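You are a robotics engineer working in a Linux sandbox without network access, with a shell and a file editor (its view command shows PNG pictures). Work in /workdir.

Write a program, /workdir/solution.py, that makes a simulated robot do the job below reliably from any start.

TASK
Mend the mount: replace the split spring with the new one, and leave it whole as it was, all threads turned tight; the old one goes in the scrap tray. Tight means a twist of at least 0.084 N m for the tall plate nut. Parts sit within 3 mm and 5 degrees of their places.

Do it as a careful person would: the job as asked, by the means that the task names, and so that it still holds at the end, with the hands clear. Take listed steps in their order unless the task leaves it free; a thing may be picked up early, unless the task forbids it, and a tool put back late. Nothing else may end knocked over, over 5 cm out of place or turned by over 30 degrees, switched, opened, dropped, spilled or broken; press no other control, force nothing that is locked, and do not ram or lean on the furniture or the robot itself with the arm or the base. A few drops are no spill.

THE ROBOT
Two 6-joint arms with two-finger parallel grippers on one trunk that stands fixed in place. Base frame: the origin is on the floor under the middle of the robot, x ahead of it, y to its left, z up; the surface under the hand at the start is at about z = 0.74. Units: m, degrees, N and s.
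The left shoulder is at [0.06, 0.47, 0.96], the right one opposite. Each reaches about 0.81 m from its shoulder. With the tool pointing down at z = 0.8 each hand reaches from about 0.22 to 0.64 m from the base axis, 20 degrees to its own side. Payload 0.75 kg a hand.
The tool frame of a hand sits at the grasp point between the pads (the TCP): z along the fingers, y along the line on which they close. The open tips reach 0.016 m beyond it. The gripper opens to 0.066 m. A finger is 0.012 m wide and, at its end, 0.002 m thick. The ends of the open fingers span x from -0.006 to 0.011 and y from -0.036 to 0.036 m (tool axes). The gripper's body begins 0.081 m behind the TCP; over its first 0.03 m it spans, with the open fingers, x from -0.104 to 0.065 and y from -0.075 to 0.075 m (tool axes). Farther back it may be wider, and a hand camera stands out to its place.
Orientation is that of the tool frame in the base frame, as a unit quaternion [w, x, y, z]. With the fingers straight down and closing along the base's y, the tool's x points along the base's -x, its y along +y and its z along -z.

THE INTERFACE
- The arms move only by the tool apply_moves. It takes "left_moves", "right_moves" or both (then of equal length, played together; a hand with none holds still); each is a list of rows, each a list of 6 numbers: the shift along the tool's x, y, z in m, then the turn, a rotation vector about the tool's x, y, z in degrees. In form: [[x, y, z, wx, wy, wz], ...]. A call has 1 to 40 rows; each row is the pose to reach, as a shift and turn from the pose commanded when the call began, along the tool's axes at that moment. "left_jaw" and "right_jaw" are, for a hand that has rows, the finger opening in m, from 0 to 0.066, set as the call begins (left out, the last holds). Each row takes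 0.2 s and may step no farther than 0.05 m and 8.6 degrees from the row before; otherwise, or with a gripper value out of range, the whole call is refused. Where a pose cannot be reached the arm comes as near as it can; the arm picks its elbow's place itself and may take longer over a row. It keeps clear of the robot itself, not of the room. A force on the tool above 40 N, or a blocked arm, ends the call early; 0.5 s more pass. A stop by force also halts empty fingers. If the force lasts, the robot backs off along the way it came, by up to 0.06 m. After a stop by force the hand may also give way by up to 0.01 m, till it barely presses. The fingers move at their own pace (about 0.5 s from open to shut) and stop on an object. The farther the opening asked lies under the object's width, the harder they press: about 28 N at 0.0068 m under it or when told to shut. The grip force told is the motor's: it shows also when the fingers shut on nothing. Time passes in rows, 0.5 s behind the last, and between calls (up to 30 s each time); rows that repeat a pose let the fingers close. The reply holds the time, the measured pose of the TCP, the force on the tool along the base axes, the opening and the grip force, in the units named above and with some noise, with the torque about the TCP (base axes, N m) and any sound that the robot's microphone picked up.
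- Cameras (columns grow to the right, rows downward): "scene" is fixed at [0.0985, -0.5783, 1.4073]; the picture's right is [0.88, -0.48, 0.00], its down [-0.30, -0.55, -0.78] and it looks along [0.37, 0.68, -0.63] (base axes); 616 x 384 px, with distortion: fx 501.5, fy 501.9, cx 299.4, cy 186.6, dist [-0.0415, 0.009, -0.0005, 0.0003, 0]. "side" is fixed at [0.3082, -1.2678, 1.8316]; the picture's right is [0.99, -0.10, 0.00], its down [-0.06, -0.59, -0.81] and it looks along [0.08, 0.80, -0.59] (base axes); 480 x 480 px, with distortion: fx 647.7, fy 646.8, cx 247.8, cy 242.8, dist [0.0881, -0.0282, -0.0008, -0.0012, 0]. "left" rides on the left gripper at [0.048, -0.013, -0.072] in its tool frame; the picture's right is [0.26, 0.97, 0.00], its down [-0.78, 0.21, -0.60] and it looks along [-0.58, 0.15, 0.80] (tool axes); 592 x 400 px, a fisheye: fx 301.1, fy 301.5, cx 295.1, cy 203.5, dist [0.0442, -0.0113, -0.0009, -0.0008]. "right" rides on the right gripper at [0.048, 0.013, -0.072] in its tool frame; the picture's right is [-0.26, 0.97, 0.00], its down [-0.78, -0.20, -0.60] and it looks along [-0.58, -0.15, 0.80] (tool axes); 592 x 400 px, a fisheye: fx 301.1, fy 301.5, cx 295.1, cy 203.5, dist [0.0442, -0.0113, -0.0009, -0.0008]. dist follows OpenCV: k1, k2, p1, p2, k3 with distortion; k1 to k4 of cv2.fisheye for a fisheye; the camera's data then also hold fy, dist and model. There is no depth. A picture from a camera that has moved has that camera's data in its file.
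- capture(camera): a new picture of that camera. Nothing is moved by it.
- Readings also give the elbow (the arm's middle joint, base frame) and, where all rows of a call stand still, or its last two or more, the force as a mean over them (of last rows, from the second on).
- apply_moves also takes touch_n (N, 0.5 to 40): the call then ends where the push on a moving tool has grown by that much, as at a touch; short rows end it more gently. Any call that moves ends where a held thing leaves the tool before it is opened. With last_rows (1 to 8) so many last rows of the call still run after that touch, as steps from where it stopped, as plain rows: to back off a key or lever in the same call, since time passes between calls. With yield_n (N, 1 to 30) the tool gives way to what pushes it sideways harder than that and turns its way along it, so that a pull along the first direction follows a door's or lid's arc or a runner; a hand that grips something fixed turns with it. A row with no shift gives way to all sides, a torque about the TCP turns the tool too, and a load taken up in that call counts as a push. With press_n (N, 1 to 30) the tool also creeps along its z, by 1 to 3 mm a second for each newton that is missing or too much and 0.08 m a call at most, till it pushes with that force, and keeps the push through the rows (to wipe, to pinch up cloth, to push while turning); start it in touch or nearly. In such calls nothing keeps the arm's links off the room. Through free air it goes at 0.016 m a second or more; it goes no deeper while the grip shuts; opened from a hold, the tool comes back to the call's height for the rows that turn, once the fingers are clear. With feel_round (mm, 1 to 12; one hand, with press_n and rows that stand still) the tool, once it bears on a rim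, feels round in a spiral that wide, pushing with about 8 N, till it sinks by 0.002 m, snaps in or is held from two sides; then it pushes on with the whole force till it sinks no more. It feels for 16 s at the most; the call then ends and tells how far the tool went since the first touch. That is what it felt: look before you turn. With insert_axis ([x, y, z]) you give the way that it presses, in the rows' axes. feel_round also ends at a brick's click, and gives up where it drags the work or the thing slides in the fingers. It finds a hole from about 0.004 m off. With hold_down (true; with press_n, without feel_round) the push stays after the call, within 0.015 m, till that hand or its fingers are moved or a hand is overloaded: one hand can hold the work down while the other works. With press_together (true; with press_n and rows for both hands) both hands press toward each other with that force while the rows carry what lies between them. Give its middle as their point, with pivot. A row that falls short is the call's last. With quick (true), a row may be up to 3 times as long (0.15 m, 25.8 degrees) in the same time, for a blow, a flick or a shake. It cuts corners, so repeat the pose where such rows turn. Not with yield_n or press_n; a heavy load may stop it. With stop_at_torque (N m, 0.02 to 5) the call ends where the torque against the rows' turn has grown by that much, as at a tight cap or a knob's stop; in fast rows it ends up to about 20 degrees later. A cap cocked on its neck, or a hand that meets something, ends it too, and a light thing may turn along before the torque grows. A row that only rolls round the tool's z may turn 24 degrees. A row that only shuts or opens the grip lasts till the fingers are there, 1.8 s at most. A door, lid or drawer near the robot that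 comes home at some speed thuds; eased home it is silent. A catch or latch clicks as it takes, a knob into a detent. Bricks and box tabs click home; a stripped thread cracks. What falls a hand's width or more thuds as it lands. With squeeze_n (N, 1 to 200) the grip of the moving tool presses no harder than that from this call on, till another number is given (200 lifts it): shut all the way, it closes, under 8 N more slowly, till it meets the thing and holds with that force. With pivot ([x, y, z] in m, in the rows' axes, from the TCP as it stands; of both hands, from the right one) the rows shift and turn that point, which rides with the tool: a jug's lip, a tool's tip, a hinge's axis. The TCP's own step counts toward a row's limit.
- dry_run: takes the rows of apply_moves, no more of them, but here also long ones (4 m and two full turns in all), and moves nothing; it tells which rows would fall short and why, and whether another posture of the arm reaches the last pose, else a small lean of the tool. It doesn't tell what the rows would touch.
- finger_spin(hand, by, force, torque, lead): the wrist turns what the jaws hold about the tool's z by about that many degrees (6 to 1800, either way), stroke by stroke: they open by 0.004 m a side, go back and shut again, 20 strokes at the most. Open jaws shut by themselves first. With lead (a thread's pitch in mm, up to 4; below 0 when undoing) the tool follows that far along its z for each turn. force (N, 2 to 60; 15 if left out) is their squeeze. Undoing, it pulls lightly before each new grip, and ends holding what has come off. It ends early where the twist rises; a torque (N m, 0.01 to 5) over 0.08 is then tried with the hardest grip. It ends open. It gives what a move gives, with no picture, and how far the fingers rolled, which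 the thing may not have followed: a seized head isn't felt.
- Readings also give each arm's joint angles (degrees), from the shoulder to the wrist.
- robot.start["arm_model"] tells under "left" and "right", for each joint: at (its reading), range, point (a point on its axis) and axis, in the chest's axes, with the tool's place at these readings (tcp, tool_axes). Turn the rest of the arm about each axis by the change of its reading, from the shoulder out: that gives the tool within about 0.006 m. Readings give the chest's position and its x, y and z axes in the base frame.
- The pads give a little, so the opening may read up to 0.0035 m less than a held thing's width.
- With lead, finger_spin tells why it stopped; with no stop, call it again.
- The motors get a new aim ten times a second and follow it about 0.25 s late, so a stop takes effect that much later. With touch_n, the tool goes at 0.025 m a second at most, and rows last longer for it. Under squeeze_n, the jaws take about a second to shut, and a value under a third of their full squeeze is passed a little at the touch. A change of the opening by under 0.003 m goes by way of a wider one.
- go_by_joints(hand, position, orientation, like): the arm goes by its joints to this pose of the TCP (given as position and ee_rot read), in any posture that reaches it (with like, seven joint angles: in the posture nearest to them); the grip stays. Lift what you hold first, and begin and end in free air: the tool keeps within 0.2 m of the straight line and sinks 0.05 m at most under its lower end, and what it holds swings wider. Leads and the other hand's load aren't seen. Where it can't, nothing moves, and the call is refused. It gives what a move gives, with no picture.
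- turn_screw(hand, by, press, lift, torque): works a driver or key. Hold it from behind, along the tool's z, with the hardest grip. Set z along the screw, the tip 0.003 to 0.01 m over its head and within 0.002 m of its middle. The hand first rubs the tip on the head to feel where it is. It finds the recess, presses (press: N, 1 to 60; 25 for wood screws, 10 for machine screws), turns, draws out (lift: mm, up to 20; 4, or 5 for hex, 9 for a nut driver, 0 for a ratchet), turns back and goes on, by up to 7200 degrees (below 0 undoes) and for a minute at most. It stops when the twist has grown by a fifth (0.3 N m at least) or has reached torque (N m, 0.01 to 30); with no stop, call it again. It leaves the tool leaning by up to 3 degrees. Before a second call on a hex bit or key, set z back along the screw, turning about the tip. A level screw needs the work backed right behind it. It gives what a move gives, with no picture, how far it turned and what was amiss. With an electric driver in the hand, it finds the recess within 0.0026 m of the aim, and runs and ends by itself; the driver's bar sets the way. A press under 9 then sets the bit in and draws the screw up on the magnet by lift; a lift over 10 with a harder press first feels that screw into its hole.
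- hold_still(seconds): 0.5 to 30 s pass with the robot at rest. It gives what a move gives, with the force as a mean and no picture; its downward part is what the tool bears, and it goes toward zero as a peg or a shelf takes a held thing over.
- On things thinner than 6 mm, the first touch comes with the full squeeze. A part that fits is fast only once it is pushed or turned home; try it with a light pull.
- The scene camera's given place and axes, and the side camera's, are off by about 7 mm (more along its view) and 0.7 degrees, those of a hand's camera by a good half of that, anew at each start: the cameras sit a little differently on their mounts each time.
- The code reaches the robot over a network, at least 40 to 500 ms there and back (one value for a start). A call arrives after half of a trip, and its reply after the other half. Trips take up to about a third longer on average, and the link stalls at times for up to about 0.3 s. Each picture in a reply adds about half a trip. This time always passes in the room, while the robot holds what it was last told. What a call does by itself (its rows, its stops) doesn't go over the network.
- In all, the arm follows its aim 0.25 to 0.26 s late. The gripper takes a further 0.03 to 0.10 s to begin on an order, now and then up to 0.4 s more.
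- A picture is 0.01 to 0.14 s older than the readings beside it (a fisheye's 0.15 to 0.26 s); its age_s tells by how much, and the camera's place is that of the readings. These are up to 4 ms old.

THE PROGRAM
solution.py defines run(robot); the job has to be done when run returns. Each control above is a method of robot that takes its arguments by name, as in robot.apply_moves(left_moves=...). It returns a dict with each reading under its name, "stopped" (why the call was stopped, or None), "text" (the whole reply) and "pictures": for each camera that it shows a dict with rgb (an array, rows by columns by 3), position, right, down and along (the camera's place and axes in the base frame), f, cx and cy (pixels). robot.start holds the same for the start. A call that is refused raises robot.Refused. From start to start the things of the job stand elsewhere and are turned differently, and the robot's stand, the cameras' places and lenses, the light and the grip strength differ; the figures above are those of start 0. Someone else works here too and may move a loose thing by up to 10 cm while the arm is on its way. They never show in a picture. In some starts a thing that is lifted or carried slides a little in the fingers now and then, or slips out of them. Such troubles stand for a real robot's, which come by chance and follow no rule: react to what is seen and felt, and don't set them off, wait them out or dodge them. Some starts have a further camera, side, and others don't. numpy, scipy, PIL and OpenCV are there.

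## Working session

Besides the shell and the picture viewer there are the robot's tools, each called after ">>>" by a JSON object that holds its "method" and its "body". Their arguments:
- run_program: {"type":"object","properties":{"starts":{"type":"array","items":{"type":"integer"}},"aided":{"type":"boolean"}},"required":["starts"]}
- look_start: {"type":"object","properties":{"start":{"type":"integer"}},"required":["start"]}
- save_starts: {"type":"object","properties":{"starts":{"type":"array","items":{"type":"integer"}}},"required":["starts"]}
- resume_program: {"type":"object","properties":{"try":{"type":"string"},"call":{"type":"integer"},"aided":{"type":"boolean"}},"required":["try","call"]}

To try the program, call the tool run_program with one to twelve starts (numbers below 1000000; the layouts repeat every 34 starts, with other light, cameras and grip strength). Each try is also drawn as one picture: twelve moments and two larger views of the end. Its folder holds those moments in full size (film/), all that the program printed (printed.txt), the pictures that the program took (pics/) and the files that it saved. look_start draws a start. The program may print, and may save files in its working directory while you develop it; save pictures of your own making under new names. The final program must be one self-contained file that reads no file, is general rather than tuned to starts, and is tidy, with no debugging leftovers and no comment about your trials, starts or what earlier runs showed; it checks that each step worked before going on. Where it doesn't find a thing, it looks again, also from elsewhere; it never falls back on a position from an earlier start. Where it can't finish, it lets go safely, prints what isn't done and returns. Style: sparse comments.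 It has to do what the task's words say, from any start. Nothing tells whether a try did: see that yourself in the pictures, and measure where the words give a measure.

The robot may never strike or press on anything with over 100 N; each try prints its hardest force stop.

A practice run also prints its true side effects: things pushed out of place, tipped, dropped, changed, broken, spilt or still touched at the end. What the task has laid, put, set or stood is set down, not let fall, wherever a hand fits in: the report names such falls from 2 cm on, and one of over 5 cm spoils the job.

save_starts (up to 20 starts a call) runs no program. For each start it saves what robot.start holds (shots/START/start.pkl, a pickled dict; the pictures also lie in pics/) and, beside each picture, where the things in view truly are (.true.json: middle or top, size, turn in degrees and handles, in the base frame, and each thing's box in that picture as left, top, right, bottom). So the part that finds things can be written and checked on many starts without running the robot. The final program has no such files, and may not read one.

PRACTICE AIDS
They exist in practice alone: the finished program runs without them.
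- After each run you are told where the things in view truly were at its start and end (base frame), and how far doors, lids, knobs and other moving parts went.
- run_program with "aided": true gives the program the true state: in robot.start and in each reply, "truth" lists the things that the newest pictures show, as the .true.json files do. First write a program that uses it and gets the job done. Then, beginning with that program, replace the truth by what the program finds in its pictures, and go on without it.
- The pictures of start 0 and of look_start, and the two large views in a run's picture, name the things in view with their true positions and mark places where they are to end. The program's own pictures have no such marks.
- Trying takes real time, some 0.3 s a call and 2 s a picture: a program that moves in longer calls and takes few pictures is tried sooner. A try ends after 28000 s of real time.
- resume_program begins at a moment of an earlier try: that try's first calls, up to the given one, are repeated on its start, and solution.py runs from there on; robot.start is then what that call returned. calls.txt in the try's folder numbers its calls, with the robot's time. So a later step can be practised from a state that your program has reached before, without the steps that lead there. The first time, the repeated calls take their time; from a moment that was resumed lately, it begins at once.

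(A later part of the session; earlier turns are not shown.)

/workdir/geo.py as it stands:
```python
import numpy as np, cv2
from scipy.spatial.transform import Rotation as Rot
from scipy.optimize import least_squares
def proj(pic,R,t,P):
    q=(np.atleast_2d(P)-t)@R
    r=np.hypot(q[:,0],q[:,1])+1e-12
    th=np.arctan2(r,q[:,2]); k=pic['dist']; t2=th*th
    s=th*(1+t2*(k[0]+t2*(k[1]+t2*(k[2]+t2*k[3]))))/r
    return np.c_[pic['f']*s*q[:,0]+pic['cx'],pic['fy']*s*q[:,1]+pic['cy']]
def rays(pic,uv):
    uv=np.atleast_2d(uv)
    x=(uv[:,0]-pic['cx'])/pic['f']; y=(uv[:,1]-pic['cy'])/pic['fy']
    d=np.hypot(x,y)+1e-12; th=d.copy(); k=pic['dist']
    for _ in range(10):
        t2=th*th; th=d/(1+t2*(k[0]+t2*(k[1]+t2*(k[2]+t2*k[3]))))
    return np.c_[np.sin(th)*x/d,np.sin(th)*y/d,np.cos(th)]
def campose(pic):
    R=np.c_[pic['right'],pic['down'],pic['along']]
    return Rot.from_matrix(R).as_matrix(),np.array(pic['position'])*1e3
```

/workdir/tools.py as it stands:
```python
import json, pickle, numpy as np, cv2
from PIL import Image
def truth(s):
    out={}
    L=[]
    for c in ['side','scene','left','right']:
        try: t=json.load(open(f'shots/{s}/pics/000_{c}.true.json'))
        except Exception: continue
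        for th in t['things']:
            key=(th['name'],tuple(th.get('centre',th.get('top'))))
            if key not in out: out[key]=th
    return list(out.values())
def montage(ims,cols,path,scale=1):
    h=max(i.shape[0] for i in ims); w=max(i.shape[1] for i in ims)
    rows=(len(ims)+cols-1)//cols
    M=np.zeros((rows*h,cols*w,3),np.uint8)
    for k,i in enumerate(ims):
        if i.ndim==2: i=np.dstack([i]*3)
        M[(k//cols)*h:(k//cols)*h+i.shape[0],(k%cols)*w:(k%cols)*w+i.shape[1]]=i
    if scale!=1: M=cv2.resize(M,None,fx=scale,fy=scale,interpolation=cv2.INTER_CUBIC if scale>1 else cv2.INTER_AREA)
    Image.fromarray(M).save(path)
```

View /workdir/tmp/a.png

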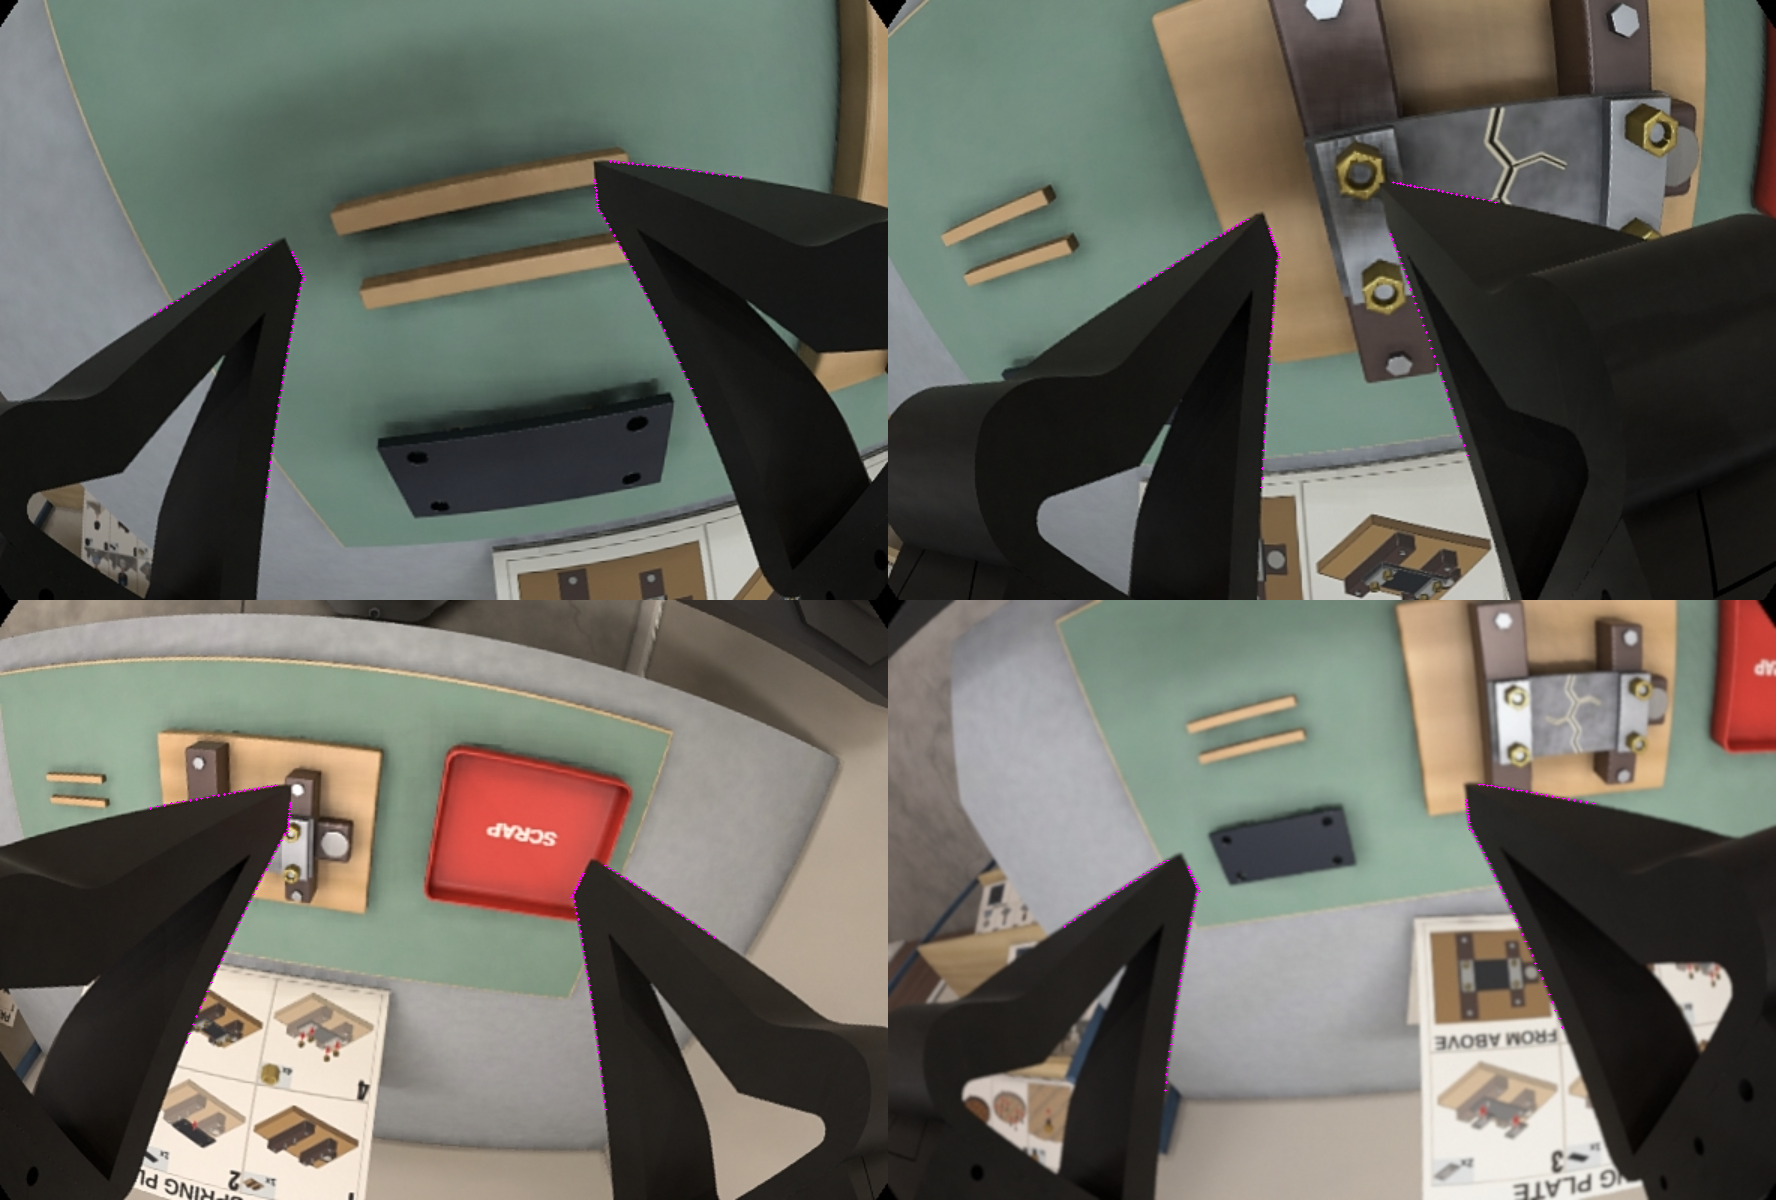

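```bash
cd /workdir; cat > solution.py <<'E'
import time, pickle
import numpy as np
from scipy.spatial.transform import Rotation as Rot

DOWN = np.diag([-1.0, 1.0, -1.0])
LOG = []
np.set_printoptions(suppress=True, linewidth=200)

def pose(r, h):
    w, x, y, z = r[h + '_ee_rot']
    return np.array(r[h + '_position']), Rot.from_quat([x, y, z, w]).as_matrix()

def run(robot):
    last = robot.start
    h = 'right'
    M = robot.start['arm_model'][h]
    J = [0, 1, 3, 4, 5, 6]
    def fk(q):
        R = np.array(M['tool_axes']).T; p = np.array(M['tcp'])
        for j, a in reversed(list(zip(J, q))):
            Q = Rot.from_rotvec(np.radians(a - M['at'][j]) * np.array(M['axis'][j])).as_matrix()
            p = Q @ (p - M['point'][j]) + M['point'][j]; R = Q @ R
        return p + [0, 0, .96], Rot.from_matrix(R).as_matrix()
    def ik(p, R, q):
        q = np.array(q, float)
        e = lambda q: np.r_[(fk(q)[0] - p) * 5, Rot.from_matrix(fk(q)[1] @ R.T).as_rotvec()]
        for _ in range(6):
            e0 = e(q); A = np.array([(e(q + d) - e0) / .01 for d in np.eye(6) * .01]).T
            q -= np.linalg.solve(A, e0)
        return q
    cmd = {h: (pose(last, h)[0], DOWN.copy()) for h in ('left', 'right')}
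    def show(tag):
        p, R = cmd[h]; q, Q = pose(last, h); jq = np.array(last[h + '_joint angles'])[J]
        print(tag, 'cmd', np.round(p * 1e3, 1), 'at', np.round(q * 1e3, 1), 'deg', np.round(Rot.from_matrix(Q @ R.T).as_rotvec(degrees=True), 2), 'dq', np.round(jq - ik(p, R, jq), 2), last[h + '_force'], last['stopped'], last['time_s'])
    def path(poses, tag='', **kw):
        nonlocal last
        p0, R0 = cmd[h]
        rows = [list(np.r_[R0.T @ (p - p0), Rot.from_matrix(R0.T @ R).as_rotvec(degrees=True)]) for p, R in poses]
        last = robot.apply_moves(**{h + '_moves': rows}, **kw)
        cmd[h] = poses[-1]; show(tag)
    def go(p, R=DOWN, hold=0, tag='', **kw):
        p0, R0 = cmd[h]; p = np.array(p, float)
        w = Rot.from_matrix(R0.T @ R).as_rotvec(degrees=True)
        n = int(max(np.linalg.norm(p - p0) / 0.02, np.linalg.norm(w) / 6)) + 1
        P = [(p0 + (p - p0) * (k + 1) / n, R0 @ Rot.from_rotvec(w * (k + 1) / n, degrees=True).as_matrix()) for k in range(n)]
        path(P + [P[-1]] * hold, tag, **kw)
    def cap(tag):
        r = robot.capture(camera=h)
        LOG.append((tag, {k: v for k, v in last.items() if k != 'pictures'}, dict(r['pictures'][h]), cmd[h]))
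    def dither(amp, n=16, rep=1):
        p, R = cmd[h]; q = ik(p, R, np.array(last[h + '_joint angles'])[J])
        P = []
        for k in range(n):
            P += [fk(q + np.array(amp) * (1 - k / n) * (-1) ** k)] * rep
        path(P + [(p, R)], 'dither %s %d %d' % (amp, n, rep))
    P0 = np.array([0.415, -0.04, 0.87])
    go(P0, tag='go')
    for k in range(3):
        last = robot.hold_still(seconds=2); show('hold')
    for k in range(2): go(P0, hold=2, tag='same')
    for ax in (0, 2):
        d = np.eye(3)[ax] * .002
        for k in list(range(1, 7)) + list(range(5, -7, -1)) + list(range(-5, 1)):
            go(P0 + k * d, tag='step%d' % ax)
            if k in (6, -6): cap('step')
    for amp, n, rep in (([1, 1.5, 1.5, 1, 1, 1], 16, 1), ([1, 1.5, 1.5, 1, 1, 1], 16, 2), ([2, 2.5, 2.5, 2, 2, 2], 16, 1), ([.6, 1, 1, .6, .6, .6], 10, 2)):
        for off in ([-.03, -.03, -.015], [.0, .02, .03]):
            go(P0 + off, tag='away'); go(P0, tag='back'); dither(amp, n, rep)
    cap('end')
    Rz = lambda a: Rot.from_euler('z', a, degrees=True).as_matrix()
    for a in (40, 80, 120, 160, 0, -60):
        go(P0, Rz(a) @ DOWN, hold=1, tag='roll%d' % a); cap('roll')
    pickle.dump(LOG, open('log.pkl', 'wb'))
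E
```

```text
(no output)
```

>>> {"method": "run_program", "body": {"starts": [0,1]}}

```text
start 0: the program crashed; ended at 75 s after 61 calls; force stops 0; side effects: none; picture: runs/004_start0/film.png
truly, at the start (base frame, m): spring middle [0.54, -0.22, 0.763], turned -90.0 degrees; thick clamp plate middle [0.445, 0.066, 0.806], turned -90.0 degrees; thick clamp plate middle [0.445, -0.026, 0.806], turned -90.0 degrees; tall plate nut middle [0.425, 0.066, 0.814], turned -90.0 degrees; tall plate nut middle [0.465, 0.066, 0.814], turned -90.0 degrees; tall plate nut middle [0.425, -0.026, 0.814], turned -90.0 degrees; tall plate nut middle [0.465, -0.026, 0.814], turned -90.0 degrees; split spring middle [0.445, 0.02, 0.8], turned -90.0 degrees; scrap top [0.42, 0.27, 0.755], turned -90.0 degrees; scrap tray middle [0.42, 0.27, 0.765], turned -90.0 degrees; rocker spring mount middle [0.445, 0.02, 0.784], turned -90.0 degrees; spring job board middle [0.46, 0.02, 0.75], turned -90.0 degrees
truly, at the end (base frame, m): spring middle [0.54, -0.22, 0.763], turned -90.0 degrees; thick clamp plate middle [0.445, 0.066, 0.806], turned -90.0 degrees; thick clamp plate middle [0.445, -0.026, 0.806], turned -90.0 degrees; tall plate nut middle [0.425, 0.066, 0.814], turned -90.0 degrees; tall plate nut middle [0.465, 0.066, 0.814], turned -90.0 degrees; tall plate nut middle [0.425, -0.026, 0.814], turned -90.0 degrees; tall plate nut middle [0.465, -0.026, 0.814], turned -90.0 degrees; split spring middle [0.445, 0.02, 0.8], turned -90.0 degrees; scrap top [0.42, 0.27, 0.755], turned -90.0 degrees; rocker spring mount middle [0.445, 0.02, 0.784], turned -90.0 degrees; spring job board middle [0.46, 0.02, 0.75], turned -90.0 degrees;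 spring leaflet middle [0.752, -0.044, 0.873], turned -90.0 degrees; scrap tray middle [0.42, 0.27, 0.765], turned -90.0 degrees
 [415. -40. 862.] at [413.2 -40.  865.4] deg [-0.34  0.46  0.34] dq [ 0.15  0.03 -0.67  0.06  1.21 -0.19] [1.4, 1.3, 2.7] None 62.1
step2 cmd [415. -40. 860.] at [413.5 -39.8 864. ] deg [-0.34  0.34  0.34] dq [ 0.15  0.02 -0.76  0.06  1.21 -0.19] [0.1, 0.6, 2.5] None 63.2
step2 cmd [415. -40. 858.] at [413.3 -39.5 861. ] deg [-0.46  0.34  0.34] dq [ 0.15  0.12 -0.95  0.06  1.3  -0.19] [0.0, 0.9, 2.6] None 64.3
step2 cmd [415. -40. 860.] at [413.2 -39.7 860.6] deg [-0.46  0.34  0.34] dq [ 0.15  0.32 -0.66  0.06  1.01 -0.19] [-4.4, -5.9, 1.4] None 66.0
step2 cmd [415. -40. 862.] at [412.9 -40.4 860.8] deg [-0.57  0.57  0.34] dq [ 0.15  0.43 -0.47  0.06  0.91 -0.19] [-4.1, -4.3, 0.9] None 67.1
step2 cmd [415. -40. 864.] at [412.2 -41.4 860.7] deg [-0.8   0.8   0.34] dq [ 0.15  0.53 -0.28  0.06  1.02 -0.19] [-7.8, -8.7, -1.1] None 68.2
step2 cmd [415. -40. 866.] at [412.  -41.5 861.9] deg [-0.92  0.92  0.23] dq [ 0.15  0.63 -0.38  0.06  1.02 -0.19] [-7.8, -10.0, -2.5] None 69.4
step2 cmd [415. -40. 868.] at [411.8 -41.7 863.1] deg [-1.03  0.92  0.23] dq [ 0.15  0.73 -0.38  0.06  1.02 -0.19] [-5.7, -7.4, -2.5] None 70.5
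step2 cmd [415. -40. 870.] at [411.7 -41.7 863.2] deg [-1.03  1.03  0.23] dq [ 0.15  0.82 -0.17  0.06  0.81 -0.19] [-2.5, -2.7, -2.0] None 71.6
away cmd [385. -70. 855.] at [384.  -73.3 844.1] deg [-1.72  1.49  0.23] dq [-0.19  1.84 -1.07  0.06  1.5  -0.33] [8.7, 10.8, -2.5] None 73.2
back cmd [415. -40. 870.] at [411.4 -40.9 869. ] deg [-0.69  0.57  0.34] dq [ 0.25  0.12 -0.07  0.06  0.91 -0.09] [-10.0, -10.1, 0.6] None 74.7
Traceback (most recent call last):
  File "solution.py", line 68, in run
    go(P0 + off, tag='away'); go(P0, tag='back'); dither(amp, n, rep)
                                                  ~~~~~~^^^^^^^^^^^^^
  File "solution.py", line 55, in dither
    path(P + [(p, R)], 'dither %s %d %d' % (amp, n, rep))
    ~~~~^^^^^^^^^^^^^^^^^^^^^^^^^^^^^^^^^^^^^^^^^^^^^^^^^
  File "solution.py", line 39, in path
    last = robot.apply_moves(**{h + '_moves': rows}, **kw)
Refused: row 2 steps farther than a row can; nothing moved

start 1: the program crashed; ended at 64 s after 61 calls; force stops 0; side effects: none; picture: runs/004_start1/film.png
truly, at the start (base frame, m): spring middle [0.54, -0.22, 0.763], turned -90.0 degrees; thick clamp plate middle [0.445, 0.066, 0.806], turned -90.0 degrees; thick clamp plate middle [0.445, -0.026, 0.806], turned -90.0 degrees; tall plate nut middle [0.425, 0.066, 0.814], turned -90.0 degrees; tall plate nut middle [0.465, 0.066, 0.814], turned -90.0 degrees; tall plate nut middle [0.425, -0.026, 0.814], turned -90.0 degrees; tall plate nut middle [0.465, -0.026, 0.814], turned -90.0 degrees; split spring middle [0.445, 0.02, 0.8], turned -90.0 degrees; scrap top [0.42, 0.27, 0.755], turned -90.0 degrees; scrap tray middle [0.42, 0.27, 0.765], turned -90.0 degrees; rocker spring mount middle [0.445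, 0.02, 0.784], turned -90.0 degrees; spring job board middle [0.46, 0.02, 0.75], turned -90.0 degrees; spring leaflet middle [0.765, 0.138, 0.873], turned -93.0 degrees
truly, at the end (base frame, m): spring middle [0.54, -0.22, 0.763], turned -90.0 degrees; thick clamp plate middle [0.445, 0.066, 0.806], turned -90.0 degrees; thick clamp plate middle [0.445, -0.026, 0.806], turned -90.0 degrees; tall plate nut middle [0.425, 0.066, 0.814], turned -90.0 degrees; tall plate nut middle [0.465, 0.066, 0.814], turned -90.0 degrees; tall plate nut middle [0.425, -0.026, 0.814], turned -90.0 degrees; tall plate nut middle [0.465, -0.026, 0.814], turned -90.0 degrees; split spring middle [0.445, 0.02, 0.8], turned -90.0 degrees; scrap top [0.42, 0.27, 0.755], turned -90.0 degrees; rocker spring mount middle [0.445, 0.02, 0.784], turned -90.0 degrees; spring job board middle [0.46, 0.02, 0.75], turned -90.0 degrees; scrap tray middle [0.42, 0.27, 0.765], turned -90.0 degrees; spring leaflet middle [0.765, 0.138, 0.873], turned -93.0 degrees
. -40. 862.] at [413.1 -40.  864.2] deg [-0.34  0.23  0.34] dq [ 0.14  0.02 -0.46 -0.13  0.91 -0.1 ] [1.7, 3.0, 2.9] None 52.7
step2 cmd [415. -40. 860.] at [413.3 -39.7 863. ] deg [-0.34  0.23  0.34] dq [ 0.14  0.02 -0.65 -0.13  1.1  -0.1 ] [0.5, 0.5, 3.5] None 53.7
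step2 cmd [415. -40. 858.] at [413.  -40.2 860. ] deg [-0.46  0.34  0.34] dq [ 0.14  0.01 -0.34 -0.13  0.9  -0.1 ] [-1.8, -0.9, 2.7] None 54.6
step2 cmd [415. -40. 860.] at [413.  -40.2 859.7] deg [-0.46  0.34  0.34] dq [ 0.14  0.12 -0.05 -0.13  0.6  -0.1 ] [-1.8, -3.5, 0.8] None 55.8
step2 cmd [415. -40. 862.] at [412.3 -41.  859.5] deg [-0.69  0.46  0.34] dq [ 0.14  0.22  0.14 -0.13  0.51 -0.1 ] [-2.5, -4.2, -0.5] None 56.8
step2 cmd [415. -40. 864.] at [411.8 -41.9 859.5] deg [-0.92  0.57  0.34] dq [ 0.14  0.33  0.33 -0.13  0.51 -0.1 ] [-7.2, -8.2, -0.7] None 57.7
step2 cmd [415. -40. 866.] at [411.2 -42.6 859.9] deg [-1.15  0.8   0.34] dq [ 0.14  0.43  0.43 -0.13  0.51 -0.1 ] [-7.0, -9.4, -1.9] None 58.6
step2 cmd [415. -40. 868.] at [411.1 -42.6 861.3] deg [-1.26  0.8   0.34] dq [ 0.14  0.52  0.34 -0.13  0.61 -0.1 ] [-6.7, -10.2, -1.9] None 59.5
step2 cmd [415. -40. 870.] at [411.  -42.7 862.5] deg [-1.26  0.92  0.23] dq [ 0.14  0.62  0.34 -0.13  0.71 -0.1 ] [-7.2, -7.9, -2.3] None 60.4
away cmd [385. -70. 855.] at [383.6 -74.6 843.5] deg [-1.72  1.26  0.23] dq [-0.2   1.53 -0.46 -0.13  1.   -0.35] [10.3, 11.9, -1.6] None 61.8
back cmd [415. -40. 870.] at [411.4 -42.4 868.2] deg [-0.8   0.46  0.34] dq [ 0.14 -0.18  0.74 -0.13  0.31 -0.1 ] [-10.4, -13.4, -1.5] None 63.3
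Traceback (most recent call last):
  File "solution.py", line 68, in run
    go(P0 + off, tag='away'); go(P0, tag='back'); dither(amp, n, rep)
                                                  ~~~~~~^^^^^^^^^^^^^
  File "solution.py", line 55, in dither
    path(P + [(p, R)], 'dither %s %d %d' % (amp, n, rep))
    ~~~~^^^^^^^^^^^^^^^^^^^^^^^^^^^^^^^^^^^^^^^^^^^^^^^^^
  File "solution.py", line 39, in path
    last = robot.apply_moves(**{h + '_moves': rows}, **kw)
Refused: row 2 steps farther than a row can; nothing moved
```

```bash
cd /workdir; ls -lt --time-style=full-iso runs/*/printed.txt runs/*/solution.py; cat $(ls -d runs/*start0 | tail -1)/printed.txt
```

```text
-rw-r--r-- 1 agent agent 8950 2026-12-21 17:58:00.773061145 +0000 runs/004_start0/printed.txt
-rw-r--r-- 1 agent agent 8971 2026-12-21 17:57:48.697060729 +0000 runs/004_start1/printed.txt
-rw-r--r-- 1 agent agent 3621 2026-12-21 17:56:14.506167602 +0000 runs/004_start1/solution.py
-rw-r--r-- 1 agent agent 3621 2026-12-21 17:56:14.081667623 +0000 runs/004_start0/solution.py
-rw-r--r-- 1 agent agent 4179 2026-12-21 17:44:11.721032572 +0000 runs/003_start0/printed.txt
-rw-r--r-- 1 agent agent 2837 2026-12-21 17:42:54.324617598 +0000 runs/003_start0/solution.py
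go cmd [415. -40. 870.] at [410.7 -41.4 870.2] deg [-0.8   0.69  0.23] dq [ 0.25  0.02  0.03 -0.04  1.11  0.01] [-8.8, -11.1, 0.5] None 3.5
hold cmd [415. -40. 870.] at [411.4 -40.8 870. ] deg [-0.69  0.57  0.23] dq [ 0.25  0.12 -0.37  0.06  1.11  0.01] [-8.7, -9.7, 0.3] None 6.5
hold cmd [415. -40. 870.] at [411.6 -40.7 869.9] deg [-0.69  0.57  0.23] dq [ 0.25  0.22 -0.37  0.06  1.11  0.01] [-7.2, -8.3, 0.0] None 9.4
hold cmd [415. -40. 870.] at [411.7 -40.7 869.8] deg [-0.69  0.57  0.23] dq [ 0.25  0.22 -0.47  0.06  1.11  0.01] [-5.9, -6.9, 0.1] None 12.3
same cmd [415. -40. 870.] at [411.8 -40.6 869.7] deg [-0.69  0.57  0.23] dq [ 0.25  0.22 -0.47  0.06  1.11  0.01] [-5.1, -7.8, -0.5] None 14.0
same cmd [415. -40. 870.] at [411.8 -40.6 869.6] deg [-0.69  0.57  0.23] dq [ 0.25  0.32 -0.47  0.06  1.11  0.01] [-4.8, -6.5, -0.5] None 15.5
step0 cmd [417. -40. 870.] at [412.5 -40.1 869.7] deg [-0.69  0.57  0.34] dq [ 0.31  0.16 -0.18  0.06  0.99 -0.03] [-10.3, -12.0, 0.0] None 16.6
step0 cmd [419. -40. 870.] at [415.7 -40.5 869.6] deg [-0.57  0.57  0.34] dq [ 0.17  0.19 -0.27  0.06  0.96 -0.08] [-9.0, -12.5, -0.7] None 17.8
step0 cmd [421. -40. 870.] at [417.4 -40.1 869.1] deg [-0.69  0.57  0.34] dq [ 0.23  0.21 -0.16  0.06  0.92 -0.12] [-10.4, -12.2, -0.9] None 19.1
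step0 cmd [423. -40. 870.] at [419.1 -40.4 869.8] deg [-0.69  0.57  0.34] dq [ 0.28  0.12 -0.22  0.06  0.98 -0.07] [-10.1, -12.0, -0.2] None 20.2
step0 cmd [425. -40. 870.] at [420.9 -40.6 870.2] deg [-0.69  0.57  0.34] dq [ 0.24  0.02 -0.07  0.06  0.92 -0.01] [-11.3, -12.3, -0.6] None 21.3
step0 cmd [427. -40. 870.] at [422.2 -40.6 869.6] deg [-0.69  0.57  0.34] dq [ 0.29 -0.08  0.09  0.06  0.86  0.04] [-11.1, -12.0, 0.2] None 22.4
step0 cmd [425. -40. 870.] at [422.4 -40.5 869.6] deg [-0.69  0.57  0.34] dq [ 0.14  0.42 -0.77  0.06  1.22 -0.11] [-2.4, -2.9, 0.6] None 24.1
step0 cmd [423. -40. 870.] at [420.9 -42.  864.2] deg [-1.15  1.03  0.23] dq [-0.02  0.92 -0.52  0.06  1.08 -0.27] [7.2, 8.4, 0.3] None 25.2
step0 cmd [421. -40. 870.] at [419.5 -43.1 861.1] deg [-1.26  1.15  0.11] dq [-0.07  1.31 -0.66  0.06  1.22 -0.22] [9.3, 11.2, 0.2] None 26.4
step0 cmd [419. -40. 870.] at [417.8 -43.2 858.1] deg [-1.49  1.26  0.11] dq [-0.13  1.69 -0.87  0.06  1.16 -0.28] [11.4, 12.4, -1.0] None 27.5
step0 cmd [417. -40. 870.] at [414.5 -43.8 854.8] deg [-1.83  1.6   0.23] dq [-0.09  1.86 -0.48  0.06  1.09 -0.33] [13.4, 15.3, -2.3] None 28.7
step0 cmd [415. -40. 870.] at [413.3 -44.2 854.8] deg [-1.83  1.6   0.23] dq [-0.15  1.92 -0.67  0.06  1.21 -0.29] [12.9, 14.9, -1.9] None 29.8
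step0 cmd [413. -40. 870.] at [410.8 -44.  855.1] deg [-1.83  1.6   0.23] dq [-0.1   1.88 -0.74  0.06  1.23 -0.35] [12.6, 16.1, -2.2] None 30.9
step0 cmd [411. -40. 870.] at [408.4 -44.4 854.2] deg [-1.83  1.6   0.23] dq [-0.06  1.74 -0.21  0.06  0.84 -0.31] [13.9, 15.5, -2.7] None 32.0
step0 cmd [409. -40. 870.] at [407.3 -44.4 855. ] deg [-1.83  1.49  0.23] dq [-0.12  1.78 -0.46  0.06  1.04 -0.37] [12.7, 14.4, -2.8] None 33.1
step0 cmd [407. -40. 870.] at [405.2 -43.6 855.7] deg [-1.83  1.49  0.23] dq [-0.09  1.92 -0.8   0.06  1.24 -0.33] [11.3, 15.6, -2.4] None 34.3
step0 cmd [405. -40. 870.] at [403.5 -44.5 855.4] deg [-1.83  1.49  0.11] dq [-0.15  1.86 -0.52  0.06  1.14 -0.39] [11.7, 13.4, -2.3] None 35.4
step0 cmd [403. -40. 870.] at [401.1 -43.8 855.3] deg [-1.83  1.49  0.11] dq [-0.11  1.89 -0.74  0.06  1.12 -0.26] [9.1, 10.2, -2.3] None 36.5
step0 cmd [405. -40. 870.] at [400.9 -43.7 855.8] deg [-1.83  1.49  0.23] dq [ 0.15  1.56 -0.02  0.06  0.84 -0.09] [3.5, 4.7, -4.1] None 38.1
step0 cmd [407. -40. 870.] at [401.7 -42.1 859.1] deg [-1.6   1.26  0.34] dq [ 0.21  1.12  0.    0.06  0.84 -0.03] [-1.6, -3.6, -3.7] None 39.2
step0 cmd [409. -40. 870.] at [403.2 -41.6 861.6] deg [-1.26  1.15  0.34] dq [0.38 0.78 0.24 0.06 0.84 0.03] [-5.0, -4.8, -3.4] None 40.3
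step0 cmd [411. -40. 870.] at [406.7 -40.6 867.3] deg [-0.8   0.8   0.34] dq [ 0.24  0.44 -0.21  0.06  0.94 -0.01] [-7.7, -9.5, -0.8] None 41.5
step0 cmd [413. -40. 870.] at [409.1 -40.4 869.1] deg [-0.69  0.57  0.23] dq [ 0.3   0.18 -0.24  0.06  0.93 -0.05] [-9.6, -10.5, -0.5] None 42.5
step0 cmd [415. -40. 870.] at [411.4 -40.8 870. ] deg [-0.69  0.57  0.23] dq [ 0.25  0.12 -0.17  0.06  1.01 -0.09] [-9.7, -11.3, -0.6] None 43.7
step2 cmd [415. -40. 872.] at [411.4 -41.1 870.5] deg [-0.8   0.69  0.23] dq [ 0.15  0.22 -0.15  0.06  0.91 -0.19] [-8.9, -10.5, -0.7] None 44.9
step2 cmd [415. -40. 874.] at [411.8 -41.  871.9] deg [-0.8   0.69  0.23] dq [ 0.15  0.31 -0.24  0.06  0.9  -0.19] [-9.0, -10.0, -1.2] None 46.0
step2 cmd [415. -40. 876.] at [412.2 -40.6 873.9] deg [-0.69  0.69  0.34] dq [ 0.15  0.39 -0.41  0.06  0.89 -0.19] [-9.7, -11.2, -0.9] None 47.2
step2 cmd [415. -40. 878.] at [411.9 -41.  874.3] deg [-0.8   0.8   0.34] dq [ 0.15  0.48 -0.18  0.06  0.88 -0.19] [-8.2, -9.4, -1.5] None 48.3
step2 cmd [415. -40. 880.] at [412.  -40.8 876.4] deg [-0.8   0.8   0.34] dq [ 0.15  0.56 -0.45  0.06  0.96 -0.19] [-5.3, -6.3, -1.2] None 49.5
step2 cmd [415. -40. 882.] at [412.4 -40.7 878.8] deg [-0.8   0.8   0.34] dq [ 0.15  0.64 -0.61  0.06  1.15 -0.19] [-8.9, -10.5, -0.5] None 50.6
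step2 cmd [415. -40. 880.] at [412.9 -40.2 878.9] deg [-0.69  0.69  0.34] dq [ 0.15  0.66 -0.95  0.06  1.36 -0.19] [3.4, 4.9, 2.3] None 52.2
step2 cmd [415. -40. 878.] at [412.9 -40.2 878.7] deg [-0.69  0.69  0.34] dq [ 0.15  0.58 -1.08  0.06  1.58 -0.19] [0.0, -1.1, 1.5] None 53.3
step2 cmd [415. -40. 876.] at [413.5 -39.5 878.4] deg [-0.46  0.46  0.34] dq [ 0.15  0.49 -1.31  0.06  1.59 -0.19] [2.4, 3.0, 3.3] None 54.4
step2 cmd [415. -40. 874.] at [413.3 -39.8 874.8] deg [-0.46  0.46  0.34] dq [ 0.15  0.41 -1.04  0.06  1.3  -0.19] [2.8, 3.5, 3.1] None 55.5
step2 cmd [415. -40. 872.] at [413.2 -39.8 873.6] deg [-0.46  0.46  0.34] dq [ 0.15  0.32 -0.95  0.06  1.31 -0.19] [2.0, 2.2, 2.0] None 56.6
step2 cmd [415. -40. 870.] at [413.2 -39.7 872.6] deg [-0.46  0.34  0.34] dq [ 0.15  0.32 -1.07  0.06  1.41 -0.19] [1.5, 1.7, 3.5] None 57.7
step2 cmd [415. -40. 868.] at [413.  -40.1 870.2] deg [-0.46  0.46  0.34] dq [ 0.15  0.23 -0.88  0.06  1.32 -0.19] [1.1, 1.9, 3.3] None 58.8
step2 cmd [415. -40. 866.] at [413.1 -40.  869.1] deg [-0.46  0.46  0.34] dq [ 0.15  0.13 -0.88  0.06  1.32 -0.19] [0.8, 2.4, 2.8] None 59.9
step2 cmd [415. -40. 864.] at [413.4 -39.4 868.2] deg [-0.34  0.34  0.23] dq [ 0.15  0.13 -0.98  0.06  1.32 -0.19] [-0.4, 1.4, 2.8] None 61.0
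step2 cmd [415. -40. 862.] at [413.2 -40.  865.4] deg [-0.34  0.46  0.34] dq [ 0.15  0.03 -0.67  0.06  1.21 -0.19] [1.4, 1.3, 2.7] None 62.1
step2 cmd [415. -40. 860.] at [413.5 -39.8 864. ] deg [-0.34  0.34  0.34] dq [ 0.15  0.02 -0.76  0.06  1.21 -0.19] [0.1, 0.6, 2.5] None 63.2
step2 cmd [415. -40. 858.] at [413.3 -39.5 861. ] deg [-0.46  0.34  0.34] dq [ 0.15  0.12 -0.95  0.06  1.3  -0.19] [0.0, 0.9, 2.6] None 64.3
step2 cmd [415. -40. 860.] at [413.2 -39.7 860.6] deg [-0.46  0.34  0.34] dq [ 0.15  0.32 -0.66  0.06  1.01 -0.19] [-4.4, -5.9, 1.4] None 66.0
step2 cmd [415. -40. 862.] at [412.9 -40.4 860.8] deg [-0.57  0.57  0.34] dq [ 0.15  0.43 -0.47  0.06  0.91 -0.19] [-4.1, -4.3, 0.9] None 67.1
step2 cmd [415. -40. 864.] at [412.2 -41.4 860.7] deg [-0.8   0.8   0.34] dq [ 0.15  0.53 -0.28  0.06  1.02 -0.19] [-7.8, -8.7, -1.1] None 68.2
step2 cmd [415. -40. 866.] at [412.  -41.5 861.9] deg [-0.92  0.92  0.23] dq [ 0.15  0.63 -0.38  0.06  1.02 -0.19] [-7.8, -10.0, -2.5] None 69.4
step2 cmd [415. -40. 868.] at [411.8 -41.7 863.1] deg [-1.03  0.92  0.23] dq [ 0.15  0.73 -0.38  0.06  1.02 -0.19] [-5.7, -7.4, -2.5] None 70.5
step2 cmd [415. -40. 870.] at [411.7 -41.7 863.2] deg [-1.03  1.03  0.23] dq [ 0.15  0.82 -0.17  0.06  0.81 -0.19] [-2.5, -2.7, -2.0] None 71.6
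away cmd [385. -70. 855.] at [384.  -73.3 844.1] deg [-1.72  1.49  0.23] dq [-0.19  1.84 -1.07  0.06  1.5  -0.33] [8.7, 10.8, -2.5] None 73.2
back cmd [415. -40. 870.] at [411.4 -40.9 869. ] deg [-0.69  0.57  0.34] dq [ 0.25  0.12 -0.07  0.06  0.91 -0.09] [-10.0, -10.1, 0.6] None 74.7
Traceback (most recent call last):
  File "solution.py", line 68, in run
    go(P0 + off, tag='away'); go(P0, tag='back'); dither(amp, n, rep)
                                                  ~~~~~~^^^^^^^^^^^^^
  File "solution.py", line 55, in dither
    path(P + [(p, R)], 'dither %s %d %d' % (amp, n, rep))
    ~~~~^^^^^^^^^^^^^^^^^^^^^^^^^^^^^^^^^^^^^^^^^^^^^^^^^
  File "solution.py", line 39, in path
    last = robot.apply_moves(**{h + '_moves': rows}, **kw)
Refused: row 2 steps farther than a row can; nothing moved
```

```bash
cd /workdir; cat > t4.py <<'E'
from vis0 import *
from tools import *
np.set_printoptions(suppress=True,linewidth=200)
PAR,D=pickle.load(open('tmp/ba.pkl','rb')); p,X=pickle.load(open('tmp/fing.pkl','rb'))
L=pickle.load(open('runs/003_start0/log.pkl','rb')); st=pickle.load(open('shots/0/start.pkl','rb'))
def nominal(h):
    s=1 if h=='right' else -1
    R=np.array([[-.2563*s,.9666,0],[-.7759,-.2055*s,-.5964],[-.5765,-.1531*s,.8026]]).T
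    return Rot.from_matrix(R).as_matrix(),np.array([48.25,12.87*s,-72.8])
J=[0,1,3,4,5,6]
def fk(M,q):
    R=np.array(M['tool_axes']).T; p=np.array(M['tcp'])
    for j,a in reversed(list(zip(J,q))):
        Q=Rot.from_rotvec(np.radians(a-M['at'][j])*np.array(M['axis'][j])).as_matrix()
        p=Q@(p-M['point'][j])+M['point'][j]; R=Q@R
    return (p+[0,0,.96])*1e3,Rot.from_matrix(R).as_matrix()
def ik(M,p,R,q):
    q=np.array(q,float)
    e=lambda q:np.r_[(fk(M,q)[0]-p)/200,Rot.from_matrix(fk(M,q)[1]@R.T).as_rotvec()]
    for _ in range(10):
        e0=e(q); A=np.array([(e(q+d)-e0)/.01 for d in np.eye(6)*.01]).T; q-=np.linalg.solve(A,e0)
    return q
def one(h,r,R,t,x,O):
    Rn,tn=nominal(h); Rc=Rot.from_rotvec(np.radians(x[:3])).as_matrix()@Rn; tc=tn+x[3:]
    Rt=R@Rc.T; pt=t-Rt@tc+O
    w,a,b,c=r[h+'_ee_rot']; Q=Rot.from_quat([a,b,c,w]).as_matrix(); P=np.array(r[h+'_position'])*1e3
    q=np.array(r[h+'_joint angles'])[J]; M=r.get('arm_model',st['arm_model'])[h]
    print(h,P,'dp',(pt-P).round(1),'dR',Rot.from_matrix(Rt@Q.T).as_rotvec(degrees=True).round(2),'q',q,'dq',(ik(M,pt,Rt,q)-ik(M,P,Q,q)).round(2),'fkerr',(fk(M,q)[0]-P).round(1))
for l,(pic,R,t,_) in zip(L,D): one(l[0],l[1],R,t,X[0 if l[0]=='right' else 1],[445,20,751])
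print(len(D))
k=13
for s in range(12):
    r=pickle.load(open(f'shots/{s}/start.pkl','rb')); c=[t for t in truth(s) if t['name']=='rocker spring mount'][0]['centre']
    for i,h in enumerate(('left','right')):
        one(h,r,D[k][1],D[k][2],X[(1 if h=='left' else 0) if s==0 else 2*s+i],[c[0]*1e3,c[1]*1e3,751]); k+=1
E
python3 t4.py
```

```text
right [396.2 -43.  920.5] dp [ 3.7 -6.6 -1.4] dR [-1.2   1.63  1.54] q [51.8 42.8 51.   0.1 87.2 51.5] dq [-0.9   1.21 -1.9   0.44  2.65 -2.46] fkerr [-0.4  0.3 -0.4]
right [421.4 -27.6 870.5] dp [ 3.9 -6.7 -1. ] dR [-1.22  1.8   1.55] q [50.7 53.2 41.   0.1 86.9 50.4] dq [-0.92  1.87 -3.36  0.51  3.59 -2.48] fkerr [ 0.2 -0.1 -0.1]
right [422.  -26.2 869.8] dp [ 4.  -6.8 -0.7] dR [-1.18  1.87  1.42] q [50.7 53.3 41.   0.3 86.5 50.3] dq [-0.95  1.91 -3.5   0.61  3.71 -2.38] fkerr [-0.2 -0.1 -0.5]
right [422.4 -26.9 869.4] dp [ 4.1 -6.8 -1.1] dR [-1.23  2.03  1.56] q [50.7 53.3 41.   0.1 86.5 50.3] dq [-0.99  2.13 -3.85  0.69  3.98 -2.57] fkerr [-0.   0.2 -0.1]
right [455.7 -27.7 870.4] dp [ -5.6 -16.8 -16.6] dR [-3.65  4.13  1.66] q [48.1 65.5 16.9  0.3 98.  48.2] dq [-0.86  1.5   0.39  0.47  3.6  -2.44] fkerr [ 0.   0.3 -0.2]
right [408.9 -29.6 854.1] dp [ 4.  -6.5 -1.1] dR [-1.14  1.87  1.4 ] q [51.6 52.1 46.3  0.1 84.   1.5] dq [-0.95  1.62 -2.83  0.6   3.28 -2.41] fkerr [-0.2  0.1 -0.2]
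right [ 527.8 -222.7  855.7] dp [ 1.2 -3.7 -0.7] dR [-0.34  2.48  1.46] q [ 27.8  42.9  63.3   0.1  75.7 -62.1] dq [-0.69  1.87 -3.26  0.73  3.77 -2.32] fkerr [0.3 0.  0.2]
right [ 530.6 -221.3  824.2] dp [ 1.1 -3.7 -0.8] dR [-0.42  2.46  1.33] q [ 27.8  44.7  66.3   0.1  69.3 -62.2] dq [-0.68  1.74 -3.1   0.75  3.75 -2.24] fkerr [ 0.2  0.  -0.1]
right [ 409.4 -222.5  813.5] dp [ 2.  -4.9 -0.7] dR [-0.77  2.08  1.02] q [35.2 28.5 98.8  0.3 54.4 34.8] dq [-0.91  1.09 -1.71  0.54  2.8  -2.23] fkerr [0.1 0.  0.3]
left [417.9  67.2 919.9] dp [-0.9  3.4 -0.2] dR [-1.88  2.42 -4.93] q [48.3 41.3 53.8  0.3 85.6 48.1] dq [-1.27 -0.47  0.96  2.96 -0.07 -6.48] fkerr [ 0.  -0.4 -0.2]
left [422.2  63.  873.8] dp [-0.2  3.7 -0.5] dR [-1.76  2.37 -4.66] q [48.2 44.3 57.2  0.3 78.9 48. ] dq [-1.3  -0.31  0.73  2.92  0.08 -6.55] fkerr [ 0.2  0.3 -0.2]
left [427.7  42.5 868.1] dp [-0.4  3.2 -0.4] dR [-1.66  2.8  -4.77] q [ 49.3  50.2  47.1   0.   83.4 -40.6] dq [-1.28 -0.01  0.16  3.1   0.62 -6.43] fkerr [-0.1  0.1  0.3]
left [415.4 269.7 865.1] dp [-0.9  1.8  0.4] dR [-2.37  2.04 -3.46] q [ 29.4  19.9 101.8   0.1  60.  -60.8] dq [-1.58  0.14 -0.24  3.3   0.92 -6.75] fkerr [-0.7 -0.  -0.6]
81
left [ 307.5  173.9 1079.4] dp [-4.7  1.5  1.4] dR [-1.61  2.49 -5.49] q [50.   5.9 79.   0.1 96.  49.9] dq [-1.08 -0.45  0.38  2.84  0.63 -6.31] fkerr [ 0.3  0.4 -0.2]
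right [ 269.5 -104.  1083.7] dp [ 2.9 -6.7 -1.7] dR [-1.54  1.55  1.72] q [60.2 13.5 67.7  0.1 99.6 60. ] dq [-1.03  0.63 -0.53  0.48  2.02 -2.67] fkerr [-0.2  0.1  0.3]
left [ 358.7  212.2 1012.4] dp [-3.4  0.7  4.9] dR [-1.89  1.32 -1.95] q [40.7  8.  89.1  0.1 84.  40.5] dq [-0.9  -0.81  0.16  2.26  0.5  -3.1 ] fkerr [ 0.3  0.2 -0.4]
right [ 258.6 -128.5 1096.9] dp [ 0.5 -7.6  0.6] dR [-0.8   2.7   0.87] q [ 59.8   8.2  72.5   0.  100.1  59.5] dq [-1.56  0.22 -0.36  1.87  2.24 -2.09] fkerr [ 0.2 -0.1  0.3]
left [ 303.6  181.8 1068.7] dp [-0.9 -0.7 -0.4] dR [ 0.26 -1.52 -2.75] q [49.8  4.1 83.4  0.  93.4 49.7] dq [ 0.89 -0.58  0.81 -1.35 -1.04 -1.9 ] fkerr [ 0.  -0.  -0.4]
right [ 342.2  -81.1 1030.2] dp [ 1.3  0.4 -1.2] dR [-2.93 -3.6   1.84] q [53.9 26.  59.   0.2 95.9 53.6] dq [ 1.82  0.46 -0.39 -4.66  0.24 -0.43] fkerr [ 0.5 -0.  -0.3]
left [ 265.9  114.4 1078.9] dp [ 0.3 -3.1 -0.7] dR [ 0.19 -2.4   2.49] q [59.9 11.1 72.1  0.  97.7 59.8] dq [ 1.22 -0.12  0.33 -2.18 -1.16  3.48] fkerr [ 0.3  0.1 -0.1]
right [ 338.8  -97.4 1032.8] dp [-2.   0.5 -0.7] dR [ 0.35 -0.49 -0.1 ] q [53.2 22.4 64.2  0.  94.4 52.9] dq [ 0.32 -0.66  1.15 -0.18 -1.07  0.41] fkerr [ 0.  0. -0.]
left [ 272.2   96.5 1075.4] dp [-1.8  8.   2.5] dR [-0.08  3.88  0.73] q [60.4 15.1 67.   0.1 98.8 60.1] dq [-1.9  -0.22 -0.06  3.4   2.2  -0.64] fkerr [-0.1 -0.2  0.3]
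right [337.8 -98.5 970.7] dp [-0.1  1.5 -0.7] dR [-0.22 -1.61  0.83] q [53.2 22.6 75.8  0.1 82.5 52.8] dq [ 0.73 -0.32  0.64 -1.44 -1.1   0.13] fkerr [-0.1  0.2 -0.1]
left [322.9 143.2 992.4] dp [-0.6 -8.1  0.9] dR [ 0.89 -5.98 -4.15] q [51.2 13.1 85.8  0.  82.  51. ] dq [ 3.23 -0.89  1.27 -5.4  -3.28  0.08] fkerr [-0.2  0.1  0.1]
right [ 327.2 -131.6 1020.4] dp [-2.2 -1.1 -0.6] dR [ 1.07  1.31 -0.48] q [51.7 14.9 77.8  0.  88.2 51.4] dq [-0.64 -0.46  0.79  1.68 -0.34 -0.25] fkerr [ 0.1 -0.   0.3]
left [ 320.1  148.7 1012.9] dp [-3.2  2.7  2.3] dR [-1.74  3.16  3.15] q [51.  11.5 84.1  0.1 85.3 50.7] dq [-1.63 -0.43  0.25  3.58  0.84  1.2 ] fkerr [ 0.  -0.4  0.2]
right [ 269.1 -105.  1067.3] dp [ 1.8 -1.8 -0. ] dR [-1.66 -1.65  2.02] q [60.2 12.8 72.   0.  96.1 59.9] dq [ 0.75  0.29 -0.36 -2.29  0.68 -1.51] fkerr [-0.3 -0.4 -0.5]
left [ 299.7  187.7 1095.7] dp [-0.  -0.9 -1.4] dR [ 1.65 -3.09  2.1 ] q [49.6  3.2 79.3  0.  98.4 49.5] dq [ 1.92 -0.34  0.77 -3.43 -1.    3.62] fkerr [ 0.5  0.2 -0.1]
right [ 277.1  -77.8 1058.6] dp [ 1.9 -0.6 -4.5] dR [-2.27 -2.6   1.69] q [61.  18.8 64.9  0.1 97.3 60.7] dq [ 1.25  0.54  0.12 -3.4   0.09 -0.8 ] fkerr [-0.3 -0.4 -0.5]
left [ 263.6  119.9 1068.6] dp [-2.8  1.9  3.1] dR [-1.52  1.58  0.52] q [59.8  9.6 76.1  0.  95.2 59.6] dq [-0.85 -0.95  0.71  2.13 -0.26 -0.17] fkerr [ 0.1  0.3 -0. ]
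right [ 379.2 -172.1  998.9] dp [ 1.3  0.9 -2.2] dR [-1.51 -1.96  0.99] q [43.  16.4 79.8  0.1 84.8 42.6] dq [ 1.08  0.08  0.33 -2.45 -0.78  0.38] fkerr [-0.1  0.1  0. ]
left [ 329.5  126.2 1026.9] dp [-0.   2.3 -1.4] dR [ 1.18  0.24 -1.7 ] q [51.9 16.1 74.9  0.2 89.9 51.6] dq [ 0.08  0.41 -0.31 -0.58  0.98 -1.61] fkerr [-0.2 -0.7 -0.1]
right [ 335.5 -107.5 1021.8] dp [-1.4  1.3 -1.4] dR [ 0.72 -0.57 -1.82] q [52.8 19.9 70.2  0.  90.7 52.6] dq [ 0.24 -0.63  1.24 -0.01 -1.52  2.07] fkerr [-0.2  0.2 -0.1]
left [ 310.9  167.2 1061.2] dp [-1.7  1.3  0.6] dR [-1.17  1.75 -1.45] q [50.3  7.2 80.7  0.1 93.  50.1] dq [-0.97 -0.23  0.22  2.06  0.28 -2.35] fkerr [ 0.2 -0.   0.2]
right [ 273.3  -92.1 1054.2] dp [-2.7  4.8 -0.7] dR [ 0.77 -2.53  0.78] q [60.5 15.5 70.5  0.1 94.9 60.3] dq [ 1.46 -0.82  1.35 -1.85 -2.41  0.6 ] fkerr [ 0.  -0.3  0.2]
left [ 266.8  112.2 1063.1] dp [ 1.1 -0.3 -1.8] dR [ 2.   -2.02 -0.26] q [60.  11.3 74.9  0.1 94.8 59.8] dq [ 1.2   0.67 -0.53 -2.73  0.63  0.74] fkerr [-0.5 -0.1 -0.4]
right [ 267.2 -108.8 1063.8] dp [ 1.9 -3.2 -1.4] dR [-2.04 -0.99  1.42] q [60.1 12.  73.8  0.1 95.2 59.8] dq [ 0.46  0.51 -0.41 -1.91  1.17 -1.12] fkerr [ 0.1 -0.1 -0.5]
```

```bash
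cd /workdir; python3 - <<'E'
s=open('solution.py').read()
a=s.index("    P0 = np.array([0.415")
s=s[:a]+'''    def jmove(dq, tag, n=3):
        p, R = cmd[h]; q = ik(p, R, np.array(last[h + '_joint angles'])[J])
        path([fk(q + np.array(dq) * (k + 1) / n) for k in range(n)], tag)
    P0 = np.array([0.415, -0.04, 0.87])
    go(P0, tag='go')
    last = robot.go_by_joints(hand=h, position=list(P0), orientation=[0, 0, 1, 0]); show('byjoints'); print(last['text'])
    for P in (P0, [.33, -.12, .86], [.5, -.2, .84], [.4, -.3, .95]):
        go(P, tag='go')
        D = np.array([2, -3, 3, 2, -2, 2.])
        jmove(D, 'A+'); jmove(-2 * D, 'A-', 5); jmove(D, 'A+')
        D = np.array([2, -3, -3, 2, 2, 2.])
        jmove(D, 'B+'); jmove(-D, 'B-')
    go(P0)
    for amp, n, rep in (([.5, 1.3, .9, .6, .6, .5], 16, 1), ([.5, 1.3, .9, .6, .6, .5], 12, 2), ([.8, 1.8, 1.2, 1, .9, .8], 24, 1)):
        for off in ([-.03, -.03, -.015], [.0, .02, .03], [.02, -.02, -.01]):
            go(P0 + off, tag='away'); go(P0, tag='back'); dither(amp, n, rep)
    cap('end')
    Rz = lambda a: Rot.from_euler('z', a, degrees=True).as_matrix()
    for a in (50, 100, 150, 0, -60):
        go(P0, Rz(a) @ DOWN, hold=1, tag='roll%d' % a); cap('roll')
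    pickle.dump(LOG, open('log.pkl', 'wb'))
'''
open('solution.py','w').write(s)
E
```

```text
(no output)
```

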